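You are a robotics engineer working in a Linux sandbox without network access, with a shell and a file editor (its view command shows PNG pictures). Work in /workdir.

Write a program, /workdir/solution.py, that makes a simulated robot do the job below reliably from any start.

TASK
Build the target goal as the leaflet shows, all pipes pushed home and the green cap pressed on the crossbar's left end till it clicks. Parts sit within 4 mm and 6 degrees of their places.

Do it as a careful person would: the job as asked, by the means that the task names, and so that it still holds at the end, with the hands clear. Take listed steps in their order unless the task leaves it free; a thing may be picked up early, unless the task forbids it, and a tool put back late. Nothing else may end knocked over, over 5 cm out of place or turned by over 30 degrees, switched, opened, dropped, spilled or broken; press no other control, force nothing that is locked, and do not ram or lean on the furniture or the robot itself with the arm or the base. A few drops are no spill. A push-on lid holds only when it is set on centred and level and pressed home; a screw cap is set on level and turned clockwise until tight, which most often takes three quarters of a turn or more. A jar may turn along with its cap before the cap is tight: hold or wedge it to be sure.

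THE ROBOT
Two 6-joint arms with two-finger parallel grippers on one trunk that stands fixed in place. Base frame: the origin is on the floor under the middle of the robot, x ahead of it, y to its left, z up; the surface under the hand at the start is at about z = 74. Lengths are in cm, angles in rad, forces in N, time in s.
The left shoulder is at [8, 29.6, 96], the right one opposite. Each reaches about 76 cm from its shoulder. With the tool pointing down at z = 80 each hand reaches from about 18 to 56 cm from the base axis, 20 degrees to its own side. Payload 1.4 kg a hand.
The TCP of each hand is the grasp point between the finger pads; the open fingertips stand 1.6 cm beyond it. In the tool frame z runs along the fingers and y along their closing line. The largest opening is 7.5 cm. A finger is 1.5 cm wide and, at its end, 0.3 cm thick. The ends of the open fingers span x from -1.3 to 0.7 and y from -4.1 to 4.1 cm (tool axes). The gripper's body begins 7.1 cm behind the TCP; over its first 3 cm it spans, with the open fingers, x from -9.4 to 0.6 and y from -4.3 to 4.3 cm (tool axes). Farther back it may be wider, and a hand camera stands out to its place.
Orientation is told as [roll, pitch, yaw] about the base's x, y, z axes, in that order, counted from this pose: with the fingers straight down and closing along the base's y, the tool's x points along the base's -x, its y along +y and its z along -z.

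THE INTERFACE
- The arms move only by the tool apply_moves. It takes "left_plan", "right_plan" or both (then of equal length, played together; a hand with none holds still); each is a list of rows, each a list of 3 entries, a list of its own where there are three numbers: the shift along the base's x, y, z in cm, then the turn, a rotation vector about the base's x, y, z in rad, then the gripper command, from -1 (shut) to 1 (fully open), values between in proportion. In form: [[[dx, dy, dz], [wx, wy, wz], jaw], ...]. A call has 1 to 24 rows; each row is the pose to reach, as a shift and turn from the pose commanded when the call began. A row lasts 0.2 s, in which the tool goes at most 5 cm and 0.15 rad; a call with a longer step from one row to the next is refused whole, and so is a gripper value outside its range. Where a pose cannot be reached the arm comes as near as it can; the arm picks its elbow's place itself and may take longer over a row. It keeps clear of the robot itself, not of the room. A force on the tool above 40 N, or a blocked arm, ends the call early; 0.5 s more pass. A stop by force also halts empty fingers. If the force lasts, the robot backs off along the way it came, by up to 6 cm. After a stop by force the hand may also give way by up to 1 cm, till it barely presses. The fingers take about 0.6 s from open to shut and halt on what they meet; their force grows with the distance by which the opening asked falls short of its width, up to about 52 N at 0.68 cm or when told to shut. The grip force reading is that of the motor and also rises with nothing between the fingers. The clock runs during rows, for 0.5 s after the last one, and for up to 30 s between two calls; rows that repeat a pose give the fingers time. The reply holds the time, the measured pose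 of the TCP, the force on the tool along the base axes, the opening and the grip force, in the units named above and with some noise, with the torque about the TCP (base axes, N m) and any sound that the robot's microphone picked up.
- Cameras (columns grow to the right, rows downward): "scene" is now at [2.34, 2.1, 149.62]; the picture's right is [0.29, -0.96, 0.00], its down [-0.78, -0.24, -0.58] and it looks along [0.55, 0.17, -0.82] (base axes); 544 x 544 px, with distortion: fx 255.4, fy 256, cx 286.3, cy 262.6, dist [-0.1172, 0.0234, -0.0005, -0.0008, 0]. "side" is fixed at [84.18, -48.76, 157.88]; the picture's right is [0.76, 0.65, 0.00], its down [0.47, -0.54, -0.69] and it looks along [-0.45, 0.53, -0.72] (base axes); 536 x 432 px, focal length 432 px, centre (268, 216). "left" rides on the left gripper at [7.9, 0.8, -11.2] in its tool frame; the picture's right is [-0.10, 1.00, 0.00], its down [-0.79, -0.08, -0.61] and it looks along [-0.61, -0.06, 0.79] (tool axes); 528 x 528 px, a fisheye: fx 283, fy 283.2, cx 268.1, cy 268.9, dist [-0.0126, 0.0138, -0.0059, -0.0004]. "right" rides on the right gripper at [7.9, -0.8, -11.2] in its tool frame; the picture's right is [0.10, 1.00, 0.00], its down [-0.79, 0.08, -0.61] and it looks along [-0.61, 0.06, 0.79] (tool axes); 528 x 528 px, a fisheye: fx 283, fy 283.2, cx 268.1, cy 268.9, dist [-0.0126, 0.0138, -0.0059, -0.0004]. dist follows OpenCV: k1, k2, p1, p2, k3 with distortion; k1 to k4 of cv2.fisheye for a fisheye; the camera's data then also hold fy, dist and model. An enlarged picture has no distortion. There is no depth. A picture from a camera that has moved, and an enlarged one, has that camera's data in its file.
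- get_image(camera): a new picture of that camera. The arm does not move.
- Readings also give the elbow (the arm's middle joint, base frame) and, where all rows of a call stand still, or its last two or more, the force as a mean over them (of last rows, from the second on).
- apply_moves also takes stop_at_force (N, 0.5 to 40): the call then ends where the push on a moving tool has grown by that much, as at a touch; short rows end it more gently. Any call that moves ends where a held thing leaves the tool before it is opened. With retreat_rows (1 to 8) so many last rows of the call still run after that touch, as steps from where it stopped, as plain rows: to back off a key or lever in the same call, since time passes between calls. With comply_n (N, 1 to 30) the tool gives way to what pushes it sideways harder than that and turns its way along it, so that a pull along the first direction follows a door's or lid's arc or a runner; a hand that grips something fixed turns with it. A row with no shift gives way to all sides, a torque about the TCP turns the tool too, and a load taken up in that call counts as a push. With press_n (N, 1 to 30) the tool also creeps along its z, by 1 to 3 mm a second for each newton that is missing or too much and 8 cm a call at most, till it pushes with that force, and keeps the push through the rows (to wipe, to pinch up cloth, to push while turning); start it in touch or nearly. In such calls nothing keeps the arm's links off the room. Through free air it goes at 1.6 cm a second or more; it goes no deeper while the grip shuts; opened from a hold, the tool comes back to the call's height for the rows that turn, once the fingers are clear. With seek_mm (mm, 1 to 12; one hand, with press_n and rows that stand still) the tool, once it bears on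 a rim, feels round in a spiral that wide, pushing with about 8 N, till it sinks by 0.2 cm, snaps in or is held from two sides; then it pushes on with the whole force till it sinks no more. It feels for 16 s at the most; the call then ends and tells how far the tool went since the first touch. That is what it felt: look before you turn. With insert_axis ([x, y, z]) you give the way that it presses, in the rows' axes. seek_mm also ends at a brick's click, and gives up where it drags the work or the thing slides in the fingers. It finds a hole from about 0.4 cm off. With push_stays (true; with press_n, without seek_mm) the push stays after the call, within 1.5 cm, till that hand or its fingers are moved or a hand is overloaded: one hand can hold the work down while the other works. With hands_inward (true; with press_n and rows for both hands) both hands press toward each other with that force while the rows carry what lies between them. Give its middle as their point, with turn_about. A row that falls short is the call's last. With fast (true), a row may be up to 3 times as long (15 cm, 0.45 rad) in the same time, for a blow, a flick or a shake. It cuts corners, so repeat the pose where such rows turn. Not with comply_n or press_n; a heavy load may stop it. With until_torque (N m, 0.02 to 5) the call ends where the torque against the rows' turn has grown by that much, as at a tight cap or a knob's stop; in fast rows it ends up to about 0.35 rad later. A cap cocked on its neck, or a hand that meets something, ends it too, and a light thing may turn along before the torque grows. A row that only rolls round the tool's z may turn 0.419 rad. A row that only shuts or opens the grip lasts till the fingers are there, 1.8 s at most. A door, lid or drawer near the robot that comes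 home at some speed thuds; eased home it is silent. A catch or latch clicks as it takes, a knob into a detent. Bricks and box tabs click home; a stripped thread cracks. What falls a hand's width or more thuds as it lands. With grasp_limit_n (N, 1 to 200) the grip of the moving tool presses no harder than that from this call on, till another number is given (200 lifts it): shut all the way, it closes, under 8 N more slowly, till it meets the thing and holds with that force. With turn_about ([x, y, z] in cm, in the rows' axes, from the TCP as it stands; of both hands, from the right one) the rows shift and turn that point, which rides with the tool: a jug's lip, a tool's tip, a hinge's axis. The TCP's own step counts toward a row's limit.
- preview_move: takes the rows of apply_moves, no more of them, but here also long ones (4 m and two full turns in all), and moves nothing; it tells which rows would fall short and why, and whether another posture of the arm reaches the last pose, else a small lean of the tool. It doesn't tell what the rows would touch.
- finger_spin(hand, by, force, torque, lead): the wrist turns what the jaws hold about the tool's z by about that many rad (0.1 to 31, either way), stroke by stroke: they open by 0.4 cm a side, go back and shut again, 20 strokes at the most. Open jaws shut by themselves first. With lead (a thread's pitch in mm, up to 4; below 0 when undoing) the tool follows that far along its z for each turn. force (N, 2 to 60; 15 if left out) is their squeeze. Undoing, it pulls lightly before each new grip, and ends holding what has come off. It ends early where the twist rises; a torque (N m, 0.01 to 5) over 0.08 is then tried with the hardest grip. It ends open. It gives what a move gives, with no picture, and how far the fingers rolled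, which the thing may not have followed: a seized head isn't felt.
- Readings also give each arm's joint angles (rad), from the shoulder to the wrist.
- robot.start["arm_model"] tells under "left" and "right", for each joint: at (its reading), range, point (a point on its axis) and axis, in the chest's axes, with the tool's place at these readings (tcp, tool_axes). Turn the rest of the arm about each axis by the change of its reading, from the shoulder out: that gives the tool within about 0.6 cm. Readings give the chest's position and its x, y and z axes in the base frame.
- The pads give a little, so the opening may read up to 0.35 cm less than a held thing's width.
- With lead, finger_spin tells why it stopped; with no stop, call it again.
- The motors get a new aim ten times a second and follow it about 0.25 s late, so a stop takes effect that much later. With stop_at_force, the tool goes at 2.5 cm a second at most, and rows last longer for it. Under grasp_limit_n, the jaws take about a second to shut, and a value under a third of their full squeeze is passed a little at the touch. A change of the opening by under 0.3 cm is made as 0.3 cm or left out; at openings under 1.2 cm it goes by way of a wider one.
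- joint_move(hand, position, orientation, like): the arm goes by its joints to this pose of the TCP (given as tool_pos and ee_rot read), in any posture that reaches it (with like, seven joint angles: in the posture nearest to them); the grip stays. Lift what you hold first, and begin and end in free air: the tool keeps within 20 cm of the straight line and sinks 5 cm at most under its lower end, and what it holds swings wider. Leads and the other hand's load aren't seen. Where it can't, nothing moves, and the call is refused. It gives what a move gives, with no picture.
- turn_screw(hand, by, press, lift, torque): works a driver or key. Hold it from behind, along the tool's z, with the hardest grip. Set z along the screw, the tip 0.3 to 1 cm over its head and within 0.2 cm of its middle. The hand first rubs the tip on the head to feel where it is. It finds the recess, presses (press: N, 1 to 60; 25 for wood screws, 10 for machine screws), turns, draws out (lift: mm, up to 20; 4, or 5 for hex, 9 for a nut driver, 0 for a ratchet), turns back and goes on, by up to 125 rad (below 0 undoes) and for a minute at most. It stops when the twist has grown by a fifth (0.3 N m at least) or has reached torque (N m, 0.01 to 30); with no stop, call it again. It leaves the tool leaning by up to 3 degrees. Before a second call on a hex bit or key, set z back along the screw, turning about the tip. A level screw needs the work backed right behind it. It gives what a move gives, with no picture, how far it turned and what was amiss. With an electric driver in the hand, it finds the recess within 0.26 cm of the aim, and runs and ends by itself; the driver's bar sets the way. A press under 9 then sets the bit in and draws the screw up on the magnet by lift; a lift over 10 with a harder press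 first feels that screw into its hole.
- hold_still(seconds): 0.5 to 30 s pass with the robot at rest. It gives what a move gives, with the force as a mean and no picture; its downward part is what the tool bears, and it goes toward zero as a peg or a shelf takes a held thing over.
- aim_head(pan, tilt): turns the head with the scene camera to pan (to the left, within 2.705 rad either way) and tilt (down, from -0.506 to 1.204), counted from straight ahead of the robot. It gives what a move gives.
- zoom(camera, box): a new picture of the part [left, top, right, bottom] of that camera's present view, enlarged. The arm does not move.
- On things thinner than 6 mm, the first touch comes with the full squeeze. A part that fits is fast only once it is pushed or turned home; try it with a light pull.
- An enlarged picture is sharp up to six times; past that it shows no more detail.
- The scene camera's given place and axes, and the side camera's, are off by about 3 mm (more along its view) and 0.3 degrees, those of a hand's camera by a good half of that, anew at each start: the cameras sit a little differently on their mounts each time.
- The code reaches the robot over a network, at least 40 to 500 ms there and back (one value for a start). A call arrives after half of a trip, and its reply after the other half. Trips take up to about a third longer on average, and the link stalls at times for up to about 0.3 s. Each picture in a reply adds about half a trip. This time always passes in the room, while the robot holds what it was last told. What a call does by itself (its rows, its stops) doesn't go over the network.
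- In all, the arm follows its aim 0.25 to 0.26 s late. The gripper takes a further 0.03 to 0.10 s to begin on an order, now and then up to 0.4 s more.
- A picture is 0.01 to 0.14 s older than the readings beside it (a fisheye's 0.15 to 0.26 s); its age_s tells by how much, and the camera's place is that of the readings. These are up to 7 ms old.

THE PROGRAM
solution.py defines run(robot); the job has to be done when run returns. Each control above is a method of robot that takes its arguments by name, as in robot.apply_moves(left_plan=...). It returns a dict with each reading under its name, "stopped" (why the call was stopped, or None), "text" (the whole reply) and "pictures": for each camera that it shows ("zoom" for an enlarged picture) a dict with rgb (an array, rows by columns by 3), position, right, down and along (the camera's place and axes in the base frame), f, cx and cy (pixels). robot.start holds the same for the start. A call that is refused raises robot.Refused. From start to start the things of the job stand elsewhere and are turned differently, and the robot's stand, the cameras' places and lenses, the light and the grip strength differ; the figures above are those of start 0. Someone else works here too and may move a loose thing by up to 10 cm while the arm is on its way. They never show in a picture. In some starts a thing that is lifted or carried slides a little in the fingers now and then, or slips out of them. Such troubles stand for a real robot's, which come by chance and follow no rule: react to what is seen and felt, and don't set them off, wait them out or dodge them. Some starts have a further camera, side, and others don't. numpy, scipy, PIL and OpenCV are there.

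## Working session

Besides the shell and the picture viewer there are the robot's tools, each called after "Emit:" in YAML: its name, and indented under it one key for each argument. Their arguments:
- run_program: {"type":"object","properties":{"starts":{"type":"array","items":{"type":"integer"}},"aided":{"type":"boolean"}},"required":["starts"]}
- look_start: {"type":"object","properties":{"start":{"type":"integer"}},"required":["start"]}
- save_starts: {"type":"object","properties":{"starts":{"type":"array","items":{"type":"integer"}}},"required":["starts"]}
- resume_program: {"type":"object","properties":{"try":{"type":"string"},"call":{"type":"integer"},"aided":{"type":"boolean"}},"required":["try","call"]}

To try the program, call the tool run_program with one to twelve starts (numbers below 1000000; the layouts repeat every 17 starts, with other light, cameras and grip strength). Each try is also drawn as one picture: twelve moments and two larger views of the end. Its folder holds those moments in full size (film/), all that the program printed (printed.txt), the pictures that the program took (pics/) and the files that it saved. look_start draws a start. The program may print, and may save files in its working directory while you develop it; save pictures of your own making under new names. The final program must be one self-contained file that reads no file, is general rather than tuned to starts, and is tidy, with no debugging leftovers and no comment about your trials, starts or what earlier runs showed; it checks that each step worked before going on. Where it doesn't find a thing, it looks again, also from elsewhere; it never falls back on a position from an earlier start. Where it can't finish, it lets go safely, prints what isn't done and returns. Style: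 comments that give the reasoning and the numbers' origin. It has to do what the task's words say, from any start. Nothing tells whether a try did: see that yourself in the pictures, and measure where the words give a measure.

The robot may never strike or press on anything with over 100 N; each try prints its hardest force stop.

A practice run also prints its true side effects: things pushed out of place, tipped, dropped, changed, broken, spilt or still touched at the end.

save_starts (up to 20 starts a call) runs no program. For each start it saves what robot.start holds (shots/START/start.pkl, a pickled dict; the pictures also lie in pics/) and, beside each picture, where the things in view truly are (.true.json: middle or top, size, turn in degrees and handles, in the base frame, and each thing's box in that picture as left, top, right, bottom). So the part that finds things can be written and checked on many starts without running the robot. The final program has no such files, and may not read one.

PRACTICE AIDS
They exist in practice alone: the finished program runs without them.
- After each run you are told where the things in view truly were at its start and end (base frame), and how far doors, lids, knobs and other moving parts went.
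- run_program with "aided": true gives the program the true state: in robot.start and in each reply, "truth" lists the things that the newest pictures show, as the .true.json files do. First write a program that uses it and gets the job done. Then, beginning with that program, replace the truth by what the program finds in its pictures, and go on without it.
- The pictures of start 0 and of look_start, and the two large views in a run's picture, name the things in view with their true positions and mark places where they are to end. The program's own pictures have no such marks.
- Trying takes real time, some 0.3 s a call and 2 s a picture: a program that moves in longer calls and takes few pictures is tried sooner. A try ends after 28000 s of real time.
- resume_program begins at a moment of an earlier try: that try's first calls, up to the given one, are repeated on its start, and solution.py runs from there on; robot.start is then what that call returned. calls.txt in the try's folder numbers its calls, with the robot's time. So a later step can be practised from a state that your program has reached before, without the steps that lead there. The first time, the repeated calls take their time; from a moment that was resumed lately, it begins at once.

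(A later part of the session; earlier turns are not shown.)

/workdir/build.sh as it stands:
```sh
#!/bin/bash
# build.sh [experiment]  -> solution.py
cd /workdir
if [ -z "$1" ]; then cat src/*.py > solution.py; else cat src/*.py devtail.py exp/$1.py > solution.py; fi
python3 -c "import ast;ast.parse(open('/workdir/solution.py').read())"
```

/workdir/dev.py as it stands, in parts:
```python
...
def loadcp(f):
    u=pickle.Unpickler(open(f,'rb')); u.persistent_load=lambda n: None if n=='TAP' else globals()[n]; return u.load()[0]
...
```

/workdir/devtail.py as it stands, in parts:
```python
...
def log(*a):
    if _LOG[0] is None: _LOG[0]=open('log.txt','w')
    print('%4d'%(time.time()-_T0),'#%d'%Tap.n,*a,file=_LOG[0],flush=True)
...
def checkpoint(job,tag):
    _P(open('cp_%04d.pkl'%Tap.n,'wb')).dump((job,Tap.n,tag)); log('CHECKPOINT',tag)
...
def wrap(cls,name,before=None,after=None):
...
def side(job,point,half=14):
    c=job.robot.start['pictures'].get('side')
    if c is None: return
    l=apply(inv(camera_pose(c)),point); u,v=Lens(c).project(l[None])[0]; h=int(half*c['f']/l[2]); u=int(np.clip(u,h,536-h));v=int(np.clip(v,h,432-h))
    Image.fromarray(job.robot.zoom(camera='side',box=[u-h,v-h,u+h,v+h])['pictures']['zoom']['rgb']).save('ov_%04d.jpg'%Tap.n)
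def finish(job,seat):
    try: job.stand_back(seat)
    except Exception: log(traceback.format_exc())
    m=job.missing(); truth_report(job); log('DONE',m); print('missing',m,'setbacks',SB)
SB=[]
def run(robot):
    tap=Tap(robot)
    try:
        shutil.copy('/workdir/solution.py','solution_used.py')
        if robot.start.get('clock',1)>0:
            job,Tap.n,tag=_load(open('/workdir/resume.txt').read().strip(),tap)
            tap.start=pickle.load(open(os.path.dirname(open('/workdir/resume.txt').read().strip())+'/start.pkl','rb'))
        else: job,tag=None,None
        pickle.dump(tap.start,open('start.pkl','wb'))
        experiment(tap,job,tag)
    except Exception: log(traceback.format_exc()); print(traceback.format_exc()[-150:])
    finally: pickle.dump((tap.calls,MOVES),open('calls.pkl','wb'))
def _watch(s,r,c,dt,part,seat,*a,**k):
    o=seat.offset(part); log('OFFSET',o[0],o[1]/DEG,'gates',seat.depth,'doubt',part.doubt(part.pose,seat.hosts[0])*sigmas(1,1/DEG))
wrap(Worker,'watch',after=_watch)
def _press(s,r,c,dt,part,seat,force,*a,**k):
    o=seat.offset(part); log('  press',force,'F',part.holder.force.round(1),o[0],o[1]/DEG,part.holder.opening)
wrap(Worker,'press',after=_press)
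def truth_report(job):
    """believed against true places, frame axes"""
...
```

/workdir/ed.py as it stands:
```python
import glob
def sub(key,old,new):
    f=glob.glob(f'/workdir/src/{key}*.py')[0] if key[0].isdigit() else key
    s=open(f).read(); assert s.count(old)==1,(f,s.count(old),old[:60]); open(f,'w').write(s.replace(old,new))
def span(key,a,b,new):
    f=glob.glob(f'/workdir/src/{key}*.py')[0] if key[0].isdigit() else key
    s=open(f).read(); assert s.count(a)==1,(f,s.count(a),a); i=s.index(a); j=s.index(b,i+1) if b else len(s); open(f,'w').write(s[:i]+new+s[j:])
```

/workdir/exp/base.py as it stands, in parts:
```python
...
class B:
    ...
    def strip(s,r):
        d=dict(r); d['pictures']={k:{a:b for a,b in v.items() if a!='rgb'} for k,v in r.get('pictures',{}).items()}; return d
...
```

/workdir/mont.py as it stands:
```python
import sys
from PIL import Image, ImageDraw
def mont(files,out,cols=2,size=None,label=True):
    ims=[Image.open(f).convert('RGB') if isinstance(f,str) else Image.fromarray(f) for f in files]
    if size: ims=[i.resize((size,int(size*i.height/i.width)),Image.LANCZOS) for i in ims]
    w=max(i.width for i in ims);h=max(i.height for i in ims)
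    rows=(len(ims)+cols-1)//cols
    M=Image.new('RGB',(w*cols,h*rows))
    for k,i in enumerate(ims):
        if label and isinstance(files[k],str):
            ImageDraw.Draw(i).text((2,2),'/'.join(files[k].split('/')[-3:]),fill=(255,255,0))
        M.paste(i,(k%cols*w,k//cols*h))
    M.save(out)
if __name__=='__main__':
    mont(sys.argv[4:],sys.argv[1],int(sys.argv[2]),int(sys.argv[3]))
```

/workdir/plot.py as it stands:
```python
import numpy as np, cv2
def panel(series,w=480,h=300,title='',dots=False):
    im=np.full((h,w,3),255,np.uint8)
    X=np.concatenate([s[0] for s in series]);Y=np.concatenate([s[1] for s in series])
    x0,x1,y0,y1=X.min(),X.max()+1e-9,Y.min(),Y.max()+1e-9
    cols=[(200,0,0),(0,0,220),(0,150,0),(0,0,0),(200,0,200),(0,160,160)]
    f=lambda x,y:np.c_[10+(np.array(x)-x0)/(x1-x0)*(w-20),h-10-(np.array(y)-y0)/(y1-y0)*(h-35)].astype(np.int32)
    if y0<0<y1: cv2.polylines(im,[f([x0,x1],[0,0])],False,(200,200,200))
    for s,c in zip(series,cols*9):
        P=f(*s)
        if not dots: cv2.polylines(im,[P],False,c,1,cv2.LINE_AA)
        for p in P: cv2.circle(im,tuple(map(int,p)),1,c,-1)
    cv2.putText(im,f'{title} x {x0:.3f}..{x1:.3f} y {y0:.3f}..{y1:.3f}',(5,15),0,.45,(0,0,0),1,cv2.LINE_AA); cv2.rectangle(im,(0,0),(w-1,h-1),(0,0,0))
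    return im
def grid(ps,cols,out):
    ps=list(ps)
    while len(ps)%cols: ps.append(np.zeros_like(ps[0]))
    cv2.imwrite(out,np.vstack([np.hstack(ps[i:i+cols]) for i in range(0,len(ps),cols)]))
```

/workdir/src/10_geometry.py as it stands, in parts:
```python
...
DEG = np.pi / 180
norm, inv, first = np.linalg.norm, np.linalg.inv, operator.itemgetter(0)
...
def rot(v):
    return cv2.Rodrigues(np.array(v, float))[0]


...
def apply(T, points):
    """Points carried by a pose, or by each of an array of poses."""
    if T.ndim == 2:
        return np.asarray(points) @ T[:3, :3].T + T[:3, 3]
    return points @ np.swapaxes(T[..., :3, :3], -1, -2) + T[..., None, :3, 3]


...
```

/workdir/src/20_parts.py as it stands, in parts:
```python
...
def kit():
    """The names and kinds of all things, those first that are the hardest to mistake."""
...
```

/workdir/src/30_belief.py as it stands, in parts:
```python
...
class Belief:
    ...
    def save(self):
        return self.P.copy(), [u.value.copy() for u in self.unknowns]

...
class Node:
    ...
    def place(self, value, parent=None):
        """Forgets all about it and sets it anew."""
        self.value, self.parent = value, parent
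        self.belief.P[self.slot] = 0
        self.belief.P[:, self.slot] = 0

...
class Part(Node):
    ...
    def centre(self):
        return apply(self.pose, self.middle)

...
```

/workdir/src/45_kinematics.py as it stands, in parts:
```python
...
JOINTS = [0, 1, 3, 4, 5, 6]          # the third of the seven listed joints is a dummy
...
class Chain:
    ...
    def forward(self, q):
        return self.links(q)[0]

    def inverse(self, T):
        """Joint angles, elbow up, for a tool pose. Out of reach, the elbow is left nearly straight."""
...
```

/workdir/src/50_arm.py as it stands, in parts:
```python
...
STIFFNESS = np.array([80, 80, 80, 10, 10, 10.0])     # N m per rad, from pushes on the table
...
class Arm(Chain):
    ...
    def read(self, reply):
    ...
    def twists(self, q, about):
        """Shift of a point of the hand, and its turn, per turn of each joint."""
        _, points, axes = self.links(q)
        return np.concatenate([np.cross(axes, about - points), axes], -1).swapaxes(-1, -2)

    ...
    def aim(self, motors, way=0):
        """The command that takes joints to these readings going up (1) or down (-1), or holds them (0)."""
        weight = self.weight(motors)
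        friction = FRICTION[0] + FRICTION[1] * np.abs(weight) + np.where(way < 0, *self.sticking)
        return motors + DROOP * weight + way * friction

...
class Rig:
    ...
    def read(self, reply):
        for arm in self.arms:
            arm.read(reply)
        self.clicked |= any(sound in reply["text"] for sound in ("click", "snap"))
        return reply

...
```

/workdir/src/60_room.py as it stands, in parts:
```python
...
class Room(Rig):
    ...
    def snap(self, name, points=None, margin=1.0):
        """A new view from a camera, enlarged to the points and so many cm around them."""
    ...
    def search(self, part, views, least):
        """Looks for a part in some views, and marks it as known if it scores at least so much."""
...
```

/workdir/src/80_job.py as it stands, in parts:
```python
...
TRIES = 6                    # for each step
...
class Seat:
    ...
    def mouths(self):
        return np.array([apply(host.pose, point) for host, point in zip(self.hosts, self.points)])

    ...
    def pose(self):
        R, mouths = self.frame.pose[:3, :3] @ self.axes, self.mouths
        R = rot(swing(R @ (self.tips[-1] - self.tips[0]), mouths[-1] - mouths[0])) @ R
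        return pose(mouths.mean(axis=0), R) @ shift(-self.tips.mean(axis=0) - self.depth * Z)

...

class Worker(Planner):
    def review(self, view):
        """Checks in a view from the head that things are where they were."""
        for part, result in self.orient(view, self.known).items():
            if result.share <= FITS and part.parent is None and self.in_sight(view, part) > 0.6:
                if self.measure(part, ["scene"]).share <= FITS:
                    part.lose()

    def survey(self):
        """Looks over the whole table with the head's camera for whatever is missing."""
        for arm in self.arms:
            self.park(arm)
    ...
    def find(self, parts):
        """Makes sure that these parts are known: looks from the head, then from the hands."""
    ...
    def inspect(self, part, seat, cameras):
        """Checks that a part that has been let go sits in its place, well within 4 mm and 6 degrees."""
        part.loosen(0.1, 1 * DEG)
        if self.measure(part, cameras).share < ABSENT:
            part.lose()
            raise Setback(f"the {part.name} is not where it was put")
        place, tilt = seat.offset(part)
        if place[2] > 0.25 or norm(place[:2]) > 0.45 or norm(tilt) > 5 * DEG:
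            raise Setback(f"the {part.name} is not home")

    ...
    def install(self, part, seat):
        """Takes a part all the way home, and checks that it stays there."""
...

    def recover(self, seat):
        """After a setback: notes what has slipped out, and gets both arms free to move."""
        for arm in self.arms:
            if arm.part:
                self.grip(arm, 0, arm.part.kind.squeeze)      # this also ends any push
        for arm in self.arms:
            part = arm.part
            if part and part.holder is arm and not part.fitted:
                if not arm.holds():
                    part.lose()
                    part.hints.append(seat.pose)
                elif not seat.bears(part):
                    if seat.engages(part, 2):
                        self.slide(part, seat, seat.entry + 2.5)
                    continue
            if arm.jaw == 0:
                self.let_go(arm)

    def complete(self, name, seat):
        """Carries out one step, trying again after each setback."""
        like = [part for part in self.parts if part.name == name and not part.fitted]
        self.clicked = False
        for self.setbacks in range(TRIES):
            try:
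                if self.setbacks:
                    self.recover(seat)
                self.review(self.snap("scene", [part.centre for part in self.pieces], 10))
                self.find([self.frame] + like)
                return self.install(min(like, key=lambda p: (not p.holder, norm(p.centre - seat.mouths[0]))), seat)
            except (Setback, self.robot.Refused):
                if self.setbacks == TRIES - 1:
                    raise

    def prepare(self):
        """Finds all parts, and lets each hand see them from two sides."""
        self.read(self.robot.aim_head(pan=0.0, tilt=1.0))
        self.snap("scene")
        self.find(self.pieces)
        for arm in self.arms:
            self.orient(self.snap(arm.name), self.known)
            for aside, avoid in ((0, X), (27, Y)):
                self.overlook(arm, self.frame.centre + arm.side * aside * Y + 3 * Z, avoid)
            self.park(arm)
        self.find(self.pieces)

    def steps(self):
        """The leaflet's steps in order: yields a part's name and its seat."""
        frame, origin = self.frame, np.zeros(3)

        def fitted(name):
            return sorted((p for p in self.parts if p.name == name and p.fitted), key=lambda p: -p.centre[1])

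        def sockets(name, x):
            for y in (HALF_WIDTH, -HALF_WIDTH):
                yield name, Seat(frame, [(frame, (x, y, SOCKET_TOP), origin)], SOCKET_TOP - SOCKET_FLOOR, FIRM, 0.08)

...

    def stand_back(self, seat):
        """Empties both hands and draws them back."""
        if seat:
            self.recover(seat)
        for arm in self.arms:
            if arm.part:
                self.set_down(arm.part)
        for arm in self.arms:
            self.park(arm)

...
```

```bash
cd /workdir && python3 - <<'E'
from dev import *
job=loadcp('runs/020_start58/cp_1011.pkl'); a=job.right
calls,_=pickle.load(open('runs/021_start58/calls.pkl','rb'))
T=None
for n,name,k,r,dt in calls:
    if 1027<=n<=1052:
        q=np.array(r['right_joint angles'])[JOINTS]
        if T is None: q0=np.array([c for c in calls if c[0]<n and 'right_joint angles' in c[3]][-1][3]['right_joint angles'])[JOINTS]; T=a.forward(a.aim(q0)); print(q)
        else:
            s,w,_=k['right_plan'][-1]; T=pose(T[:3,3]+s,rot(np.array(w))@T[:3,:3])
        tau=(a.inverse(T)-a.aim(q))*STIFFNESS; J=a.twists(q,a.forward(q)[:3,3]).copy(); J[:3]/=100
        W=np.r_[r.get('right_mean force',r['right_force']),r['right_wrist_torque']]
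        if n%2: print(n,np.array(k['right_plan'][-1][0]).round(2),np.array(k['right_plan'][-1][1]).round(3),'tau cmd',tau.round(2),'read',(-J.T@W).round(2))
E
```

```text
[ 0.204  0.398  1.487  0.759  1.108 -1.358]
1027 [0.19 0.06 0.18] [ 0.002 -0.007  0.003] tau cmd [-0.  0.  0.  0.  0.  0.] read [-0.08  0.07 -0.14 -0.17  0.02 -0.08]
1029 [-0.04 -0.17 -0.07] [-0.005  0.003 -0.004] tau cmd [-0.25  0.01  0.07  0.07  0.08  0.01] read [ 0.08  0.07 -0.03 -0.04  0.   -0.04]
1031 [-0.06 -0.16 -0.08] [-0.005  0.004 -0.004] tau cmd [-0.33  0.01  0.16  0.12  0.17  0.03] read [ 0.15  0.16 -0.29 -0.34  0.04 -0.08]
1033 [-0.07 -0.16 -0.08] [-0.004  0.005 -0.004] tau cmd [-0.48  0.02  0.24  0.2   0.26  0.04] read [-0.32  0.18 -0.22 -0.27  0.16 -0.09]
1035 [-0.09 -0.15 -0.09] [-0.004  0.005 -0.004] tau cmd [-0.7   0.03  0.34  0.29  0.3   0.06] read [-0.32  0.44  0.59  0.34  0.2   0.04]
1037 [-0.09 -0.15 -0.09] [-0.004  0.005 -0.004] tau cmd [-0.91  0.04  0.45  0.39  0.37  0.08] read [-0.31  0.8   0.7   0.27  0.23  0.02]
1039 [-0.09 -0.15 -0.08] [-0.004  0.005 -0.004] tau cmd [-1.11  0.05  0.56  0.47  0.45  0.1 ] read [-0.44  1.2   1.08  0.42  0.31  0.01]
1041 [-0.12 -0.13 -0.09] [-0.004  0.006 -0.003] tau cmd [-1.15  0.05  0.67  0.57  0.51  0.12] read [-0.73  1.59  1.2   0.32  0.43  0.02]
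1043 [-0.13 -0.13 -0.09] [-0.004  0.007 -0.003] tau cmd [-1.31  0.06  0.79  0.67  0.55  0.13] read [-0.65  1.77  1.42  0.46  0.46  0.04]
1045 [-0.08  0.16 -0.01] [0.005 0.003 0.003] tau cmd [-0.91  0.07  0.88  0.71  0.51  0.15] read [-0.67  2.01  1.54  0.48  0.43  0.1 ]
1047 [-0.08  0.16 -0.01] [0.005 0.003 0.004] tau cmd [-0.63  0.08  0.91  0.74  0.42  0.16] read [-0.1   1.79  1.66  0.69  0.23  0.07]
1049 [-0.08  0.16 -0.01] [0.005 0.003 0.003] tau cmd [-0.35  0.08  0.94  0.77  0.33  0.15] read [-0.34  1.38  1.    0.3   0.24  0.05]
1051 [1.83 1.03 1.3 ] [ 0.036 -0.091  0.03 ] tau cmd [-0.16 -0.   -0.   -0.19 -0.02  0.  ] read [-0.07 -0.1  -0.24 -0.19  0.02 -0.03]
```

```bash
cd /workdir && python3 - <<'E'
from ed import *
span('80','    def complete(self, name, seat):','    def prepare(self):','''    def persist(self, action, *details):
        """Carries out one step, trying again after each setback."""
        self.clicked = False
        for self.setbacks in range(TRIES):
            try:
                if self.setbacks:
                    self.recover()
                return action(*details)
            except (Setback, self.robot.Refused):
                if self.setbacks == TRIES - 1:
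                    raise

    def add(self, name, seat):
        """Looks whether things have been moved, and fits the nearest part of that name."""
        self.seat = seat
        like = [part for part in self.parts if part.name == name and not part.fitted]
        self.review(self.snap("scene", [part.centre for part in self.pieces], 10))
        self.find([self.frame] + like)
        self.install(min(like, key=lambda part: (not part.holder, norm(part.centre - seat.mouths[0]))), seat)

''')
sub('80','''    def recover(self, seat):
        """After a setback: notes what has slipped out, and gets both arms free to move."""
''','''    def recover(self):
        """After a setback: notes what has slipped out, and gets both arms free to move."""
        seat = self.seat
''')
sub('80','''class Worker(Planner):
''','''class Worker(Planner):
    seat = None              # the one that is being filled

''')
sub('80','''    def stand_back(self, seat):
        """Empties both hands and draws them back."""
        if seat:
            self.recover(seat)
''','''    def stand_back(self):
        """Empties both hands and draws them back."""
        self.recover()
''')
span('80','def run(robot):',None,'''def run(robot):
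    worker = Worker(robot)
    try:
        worker.persist(worker.prepare)
        for name, seat in worker.steps():
            worker.persist(worker.add, name, seat)
        for top in worker.fitted("black cap") + worker.fitted("tee"):
            worker.persist(worker.straighten, top)
    except (Setback, robot.Refused) as trouble:
        print("Cannot go on:", trouble)
    try:
        worker.persist(worker.stand_back)
    except (Setback, robot.Refused) as trouble:
        print("The hands are not clear:", trouble)
    missing = worker.missing()
    print("Not fitted: " + ", ".join(missing) if missing else "The goal is built, and the green cap has clicked.")
''')
sub('80','''        def fitted(name):
            return sorted((p for p in self.parts if p.name == name and p.fitted), key=lambda p: -p.centre[1])

''','')
sub('80','''    def steps(self):''','''    def fitted(self, name):
        """The parts of that name on the goal, from left to right."""
        return sorted((p for p in self.parts if p.name == name and p.fitted), key=lambda p: -p.centre[1])

    def steps(self):''')
sub('80','frame, origin = self.frame, np.zeros(3)','frame, fitted, origin = self.frame, self.fitted, np.zeros(3)')
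sub('80','''        if place[2] > 0.25 or norm(place[:2]) > 0.45 or norm(tilt) > 5 * DEG:
''','''        # A target that has tipped against the side of its slot is worth one more try.
        most_tilt = 2.7 if "target" in part.name and not self.setbacks else 5
        if place[2] > 0.25 or norm(place[:2]) > 0.45 or norm(tilt) > most_tilt * DEG:
''')
sub('devtail.py','''def finish(job,seat):
    try: job.stand_back(seat)''','''def finish(job):
    try: job.persist(job.stand_back)''')
open('devtail.py','a').write('''wrap(Worker,'gauge',after=lambda s,r,c,dt,top:log('GAUGE',top.name,r))
''')
E
cat > exp/f1.py <<'E'
def experiment(robot,job,tag):
    if job is None:
        job=Worker(robot); job.persist(job.prepare); tag=0
        Image.fromarray(np.uint8(np.clip(job.snap('scene',[apply(job.leaflet.pose,(3,-9,5))],13).rgb,0,255))).save('leaflet.jpg')
        checkpoint(job,0)
    for p,(n,k) in zip(job.parts,kit()): p.kind=k
    try:
        for i,(name,seat) in enumerate(job.steps()):
            if i<tag: continue
            log('STEP',i,name)
            job.persist(job.add,name,seat)
            side(job,job.frame.centre+8*Z,20); truth_report(job)
            checkpoint(job,i+1)
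        for top in job.fitted('black cap')+job.fitted('tee'): job.persist(job.straighten,top)
    except (Setback,robot.Refused) as e: log(traceback.format_exc()); print('GAVE UP',e)
    finish(job)
E
cat > fin.py <<'E'
# final true errors (mm) of a run from its log
import sys,glob,re,numpy as np
NOM={'net':[(6,0,9.9)],'yellow target':[(-.5,6.8,4.2)],'blue target':[(-.5,0,6.2)],'orange target':[(-.5,-6.8,4.2)],'pad':[(-6,12.5,11.4),(-6,-12.5,11.4)],'short pipe':[(6,12.5,9.4),(6,-12.5,9.4)],'long pipe':[(-6,12.5,11.4),(-6,-12.5,11.4)],'tee':[(-6,12.5,20.2),(-6,-12.5,20.2)],'black cap':[(6,12.5,15.2),(6,-12.5,15.2)],'crossbar':[(-6,0,21.4)]}
for d in sorted(glob.glob('runs/%s*'%sys.argv[1])):
    t=open(d+'/log.txt').read(); out=[]
    for l in t[t.rfind('TRUE frame'):].split('\n')[1:]:
        m=re.search(r'TRUE ([a-z ]+) \[([^\]]*)\] yaw (\S+) tilt (\S+)',l)
        if m:
            e=min(np.linalg.norm(np.array(m[2].split(),float)-n) for n in NOM[m[1]]); tl=abs((float(m[4])+45)%90-45)
            out.append('%s%.0f%s'%(m[1][:3],e*10,'/%d°'%tl if tl>1 else ''))
    print(d[5:],t.strip().split('\n')[-1].split()[:2],*out)
E
./build.sh f1; python3 mont.py tmp/leaf.png 3 420 runs/019*/leaflet.jpg runs/020*/leaflet.jpg; python3 - 02 < fin.py; python3 - 019 < fin.py
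```

```text
020_start58 ['3360', '#1016'] net0 yel0 blu0 ora0 pad1 pad3 sho1 sho1 cro5 lon0 lon2/2° tee5/2° tee2 bla1 bla1
020_start63 ['1004', '#361'] net1 sho1 sho1 bla1 bla1
021_start58 ['2699', '#1088'] net0 yel0 blu0 ora0 pad1 pad1 sho1 sho1 cro1 lon0 lon1 tee2/2° tee1 bla1 bla1
019_start37 ['2813', '#883'] net2 yel0 blu1 ora1 pad2 pad1 sho1 sho1 cro4 lon2 lon1 tee2 tee5 bla1 bla1
019_start39 ['3440', '#941'] net2 yel1 blu0 ora1 pad1 pad1 sho0 sho1 cro2 lon1 lon1 tee1 tee2 bla1 bla1
019_start41 ['632', '#174']
019_start46 ['416', '#77']
```

View /workdir/tmp/leaf.png

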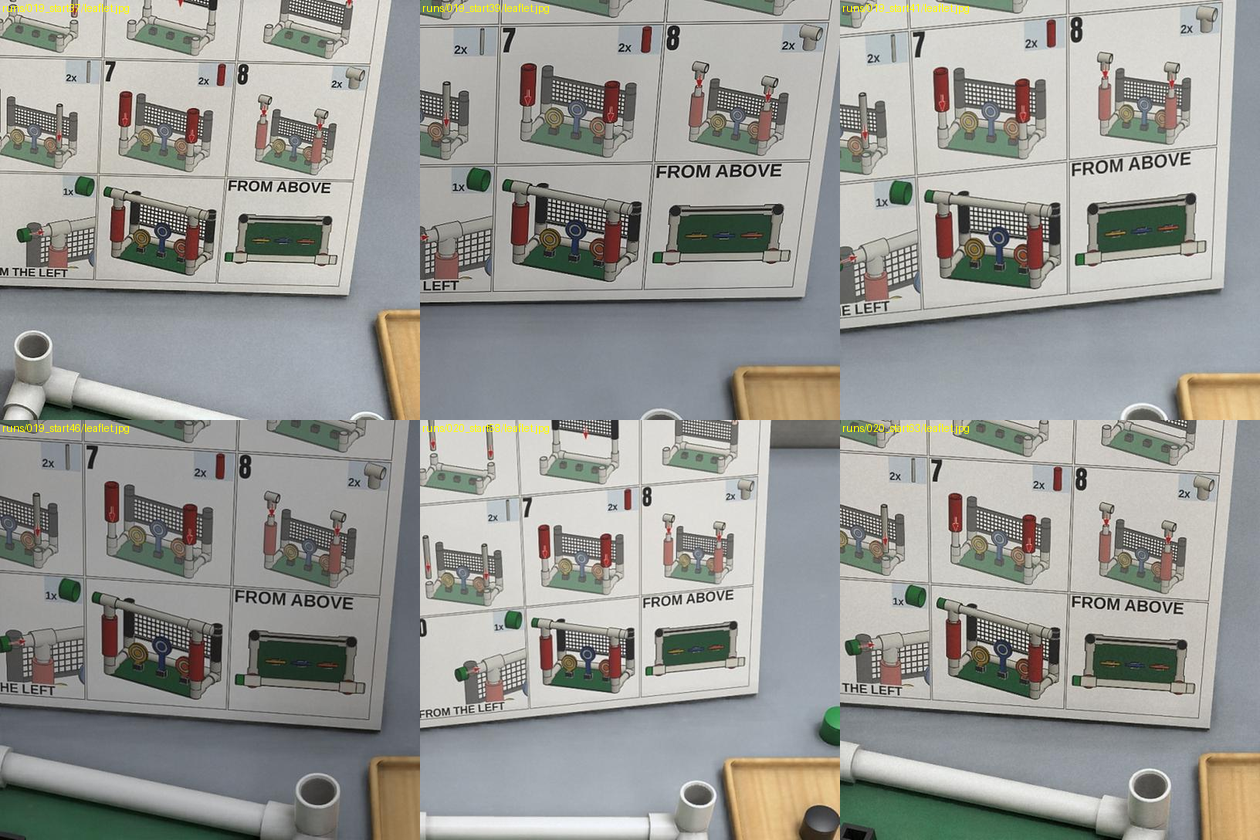

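```bash
cd /workdir && ls && wc -l src/* && cat build.sh && cat exp/f1.py && ls -d runs/* 2>/dev/null | tail -5
```

```text
build.sh
dev.py
devtail.py
dimfit.py
dry.py
dry.sh
ed.py
exp
fin.py
lg.sh
mont.py
pics
plot.py
replay.py
resume.txt
runs
shots
solution.py
src
start0
tmp
   227 src/10_geometry.py
   192 src/20_parts.py
   153 src/30_belief.py
   390 src/40_vision.py
    86 src/45_kinematics.py
   215 src/50_arm.py
   204 src/60_room.py
   312 src/70_plan.py
   561 src/80_job.py
  2340 total
#!/bin/bash
# build.sh [experiment]  -> solution.py
cd /workdir
if [ -z "$1" ]; then cat src/*.py > solution.py; else cat src/*.py devtail.py exp/$1.py > solution.py; fi
python3 -c "import ast;ast.parse(open('/workdir/solution.py').read())"
def experiment(robot,job,tag):
    if job is None:
        job=Worker(robot); job.persist(job.prepare); tag=0
        Image.fromarray(np.uint8(np.clip(job.snap('scene',[apply(job.leaflet.pose,(3,-9,5))],13).rgb,0,255))).save('leaflet.jpg')
        checkpoint(job,0)
    for p,(n,k) in zip(job.parts,kit()): p.kind=k
    try:
        for i,(name,seat) in enumerate(job.steps()):
            if i<tag: continue
            log('STEP',i,name)
            job.persist(job.add,name,seat)
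            side(job,job.frame.centre+8*Z,20); truth_report(job)
            checkpoint(job,i+1)
        for top in job.fitted('black cap')+job.fitted('tee'): job.persist(job.straighten,top)
    except (Setback,robot.Refused) as e: log(traceback.format_exc()); print('GAVE UP',e)
    finish(job)
runs/019_start41
runs/019_start46
runs/020_start58
runs/020_start63
runs/021_start58
```

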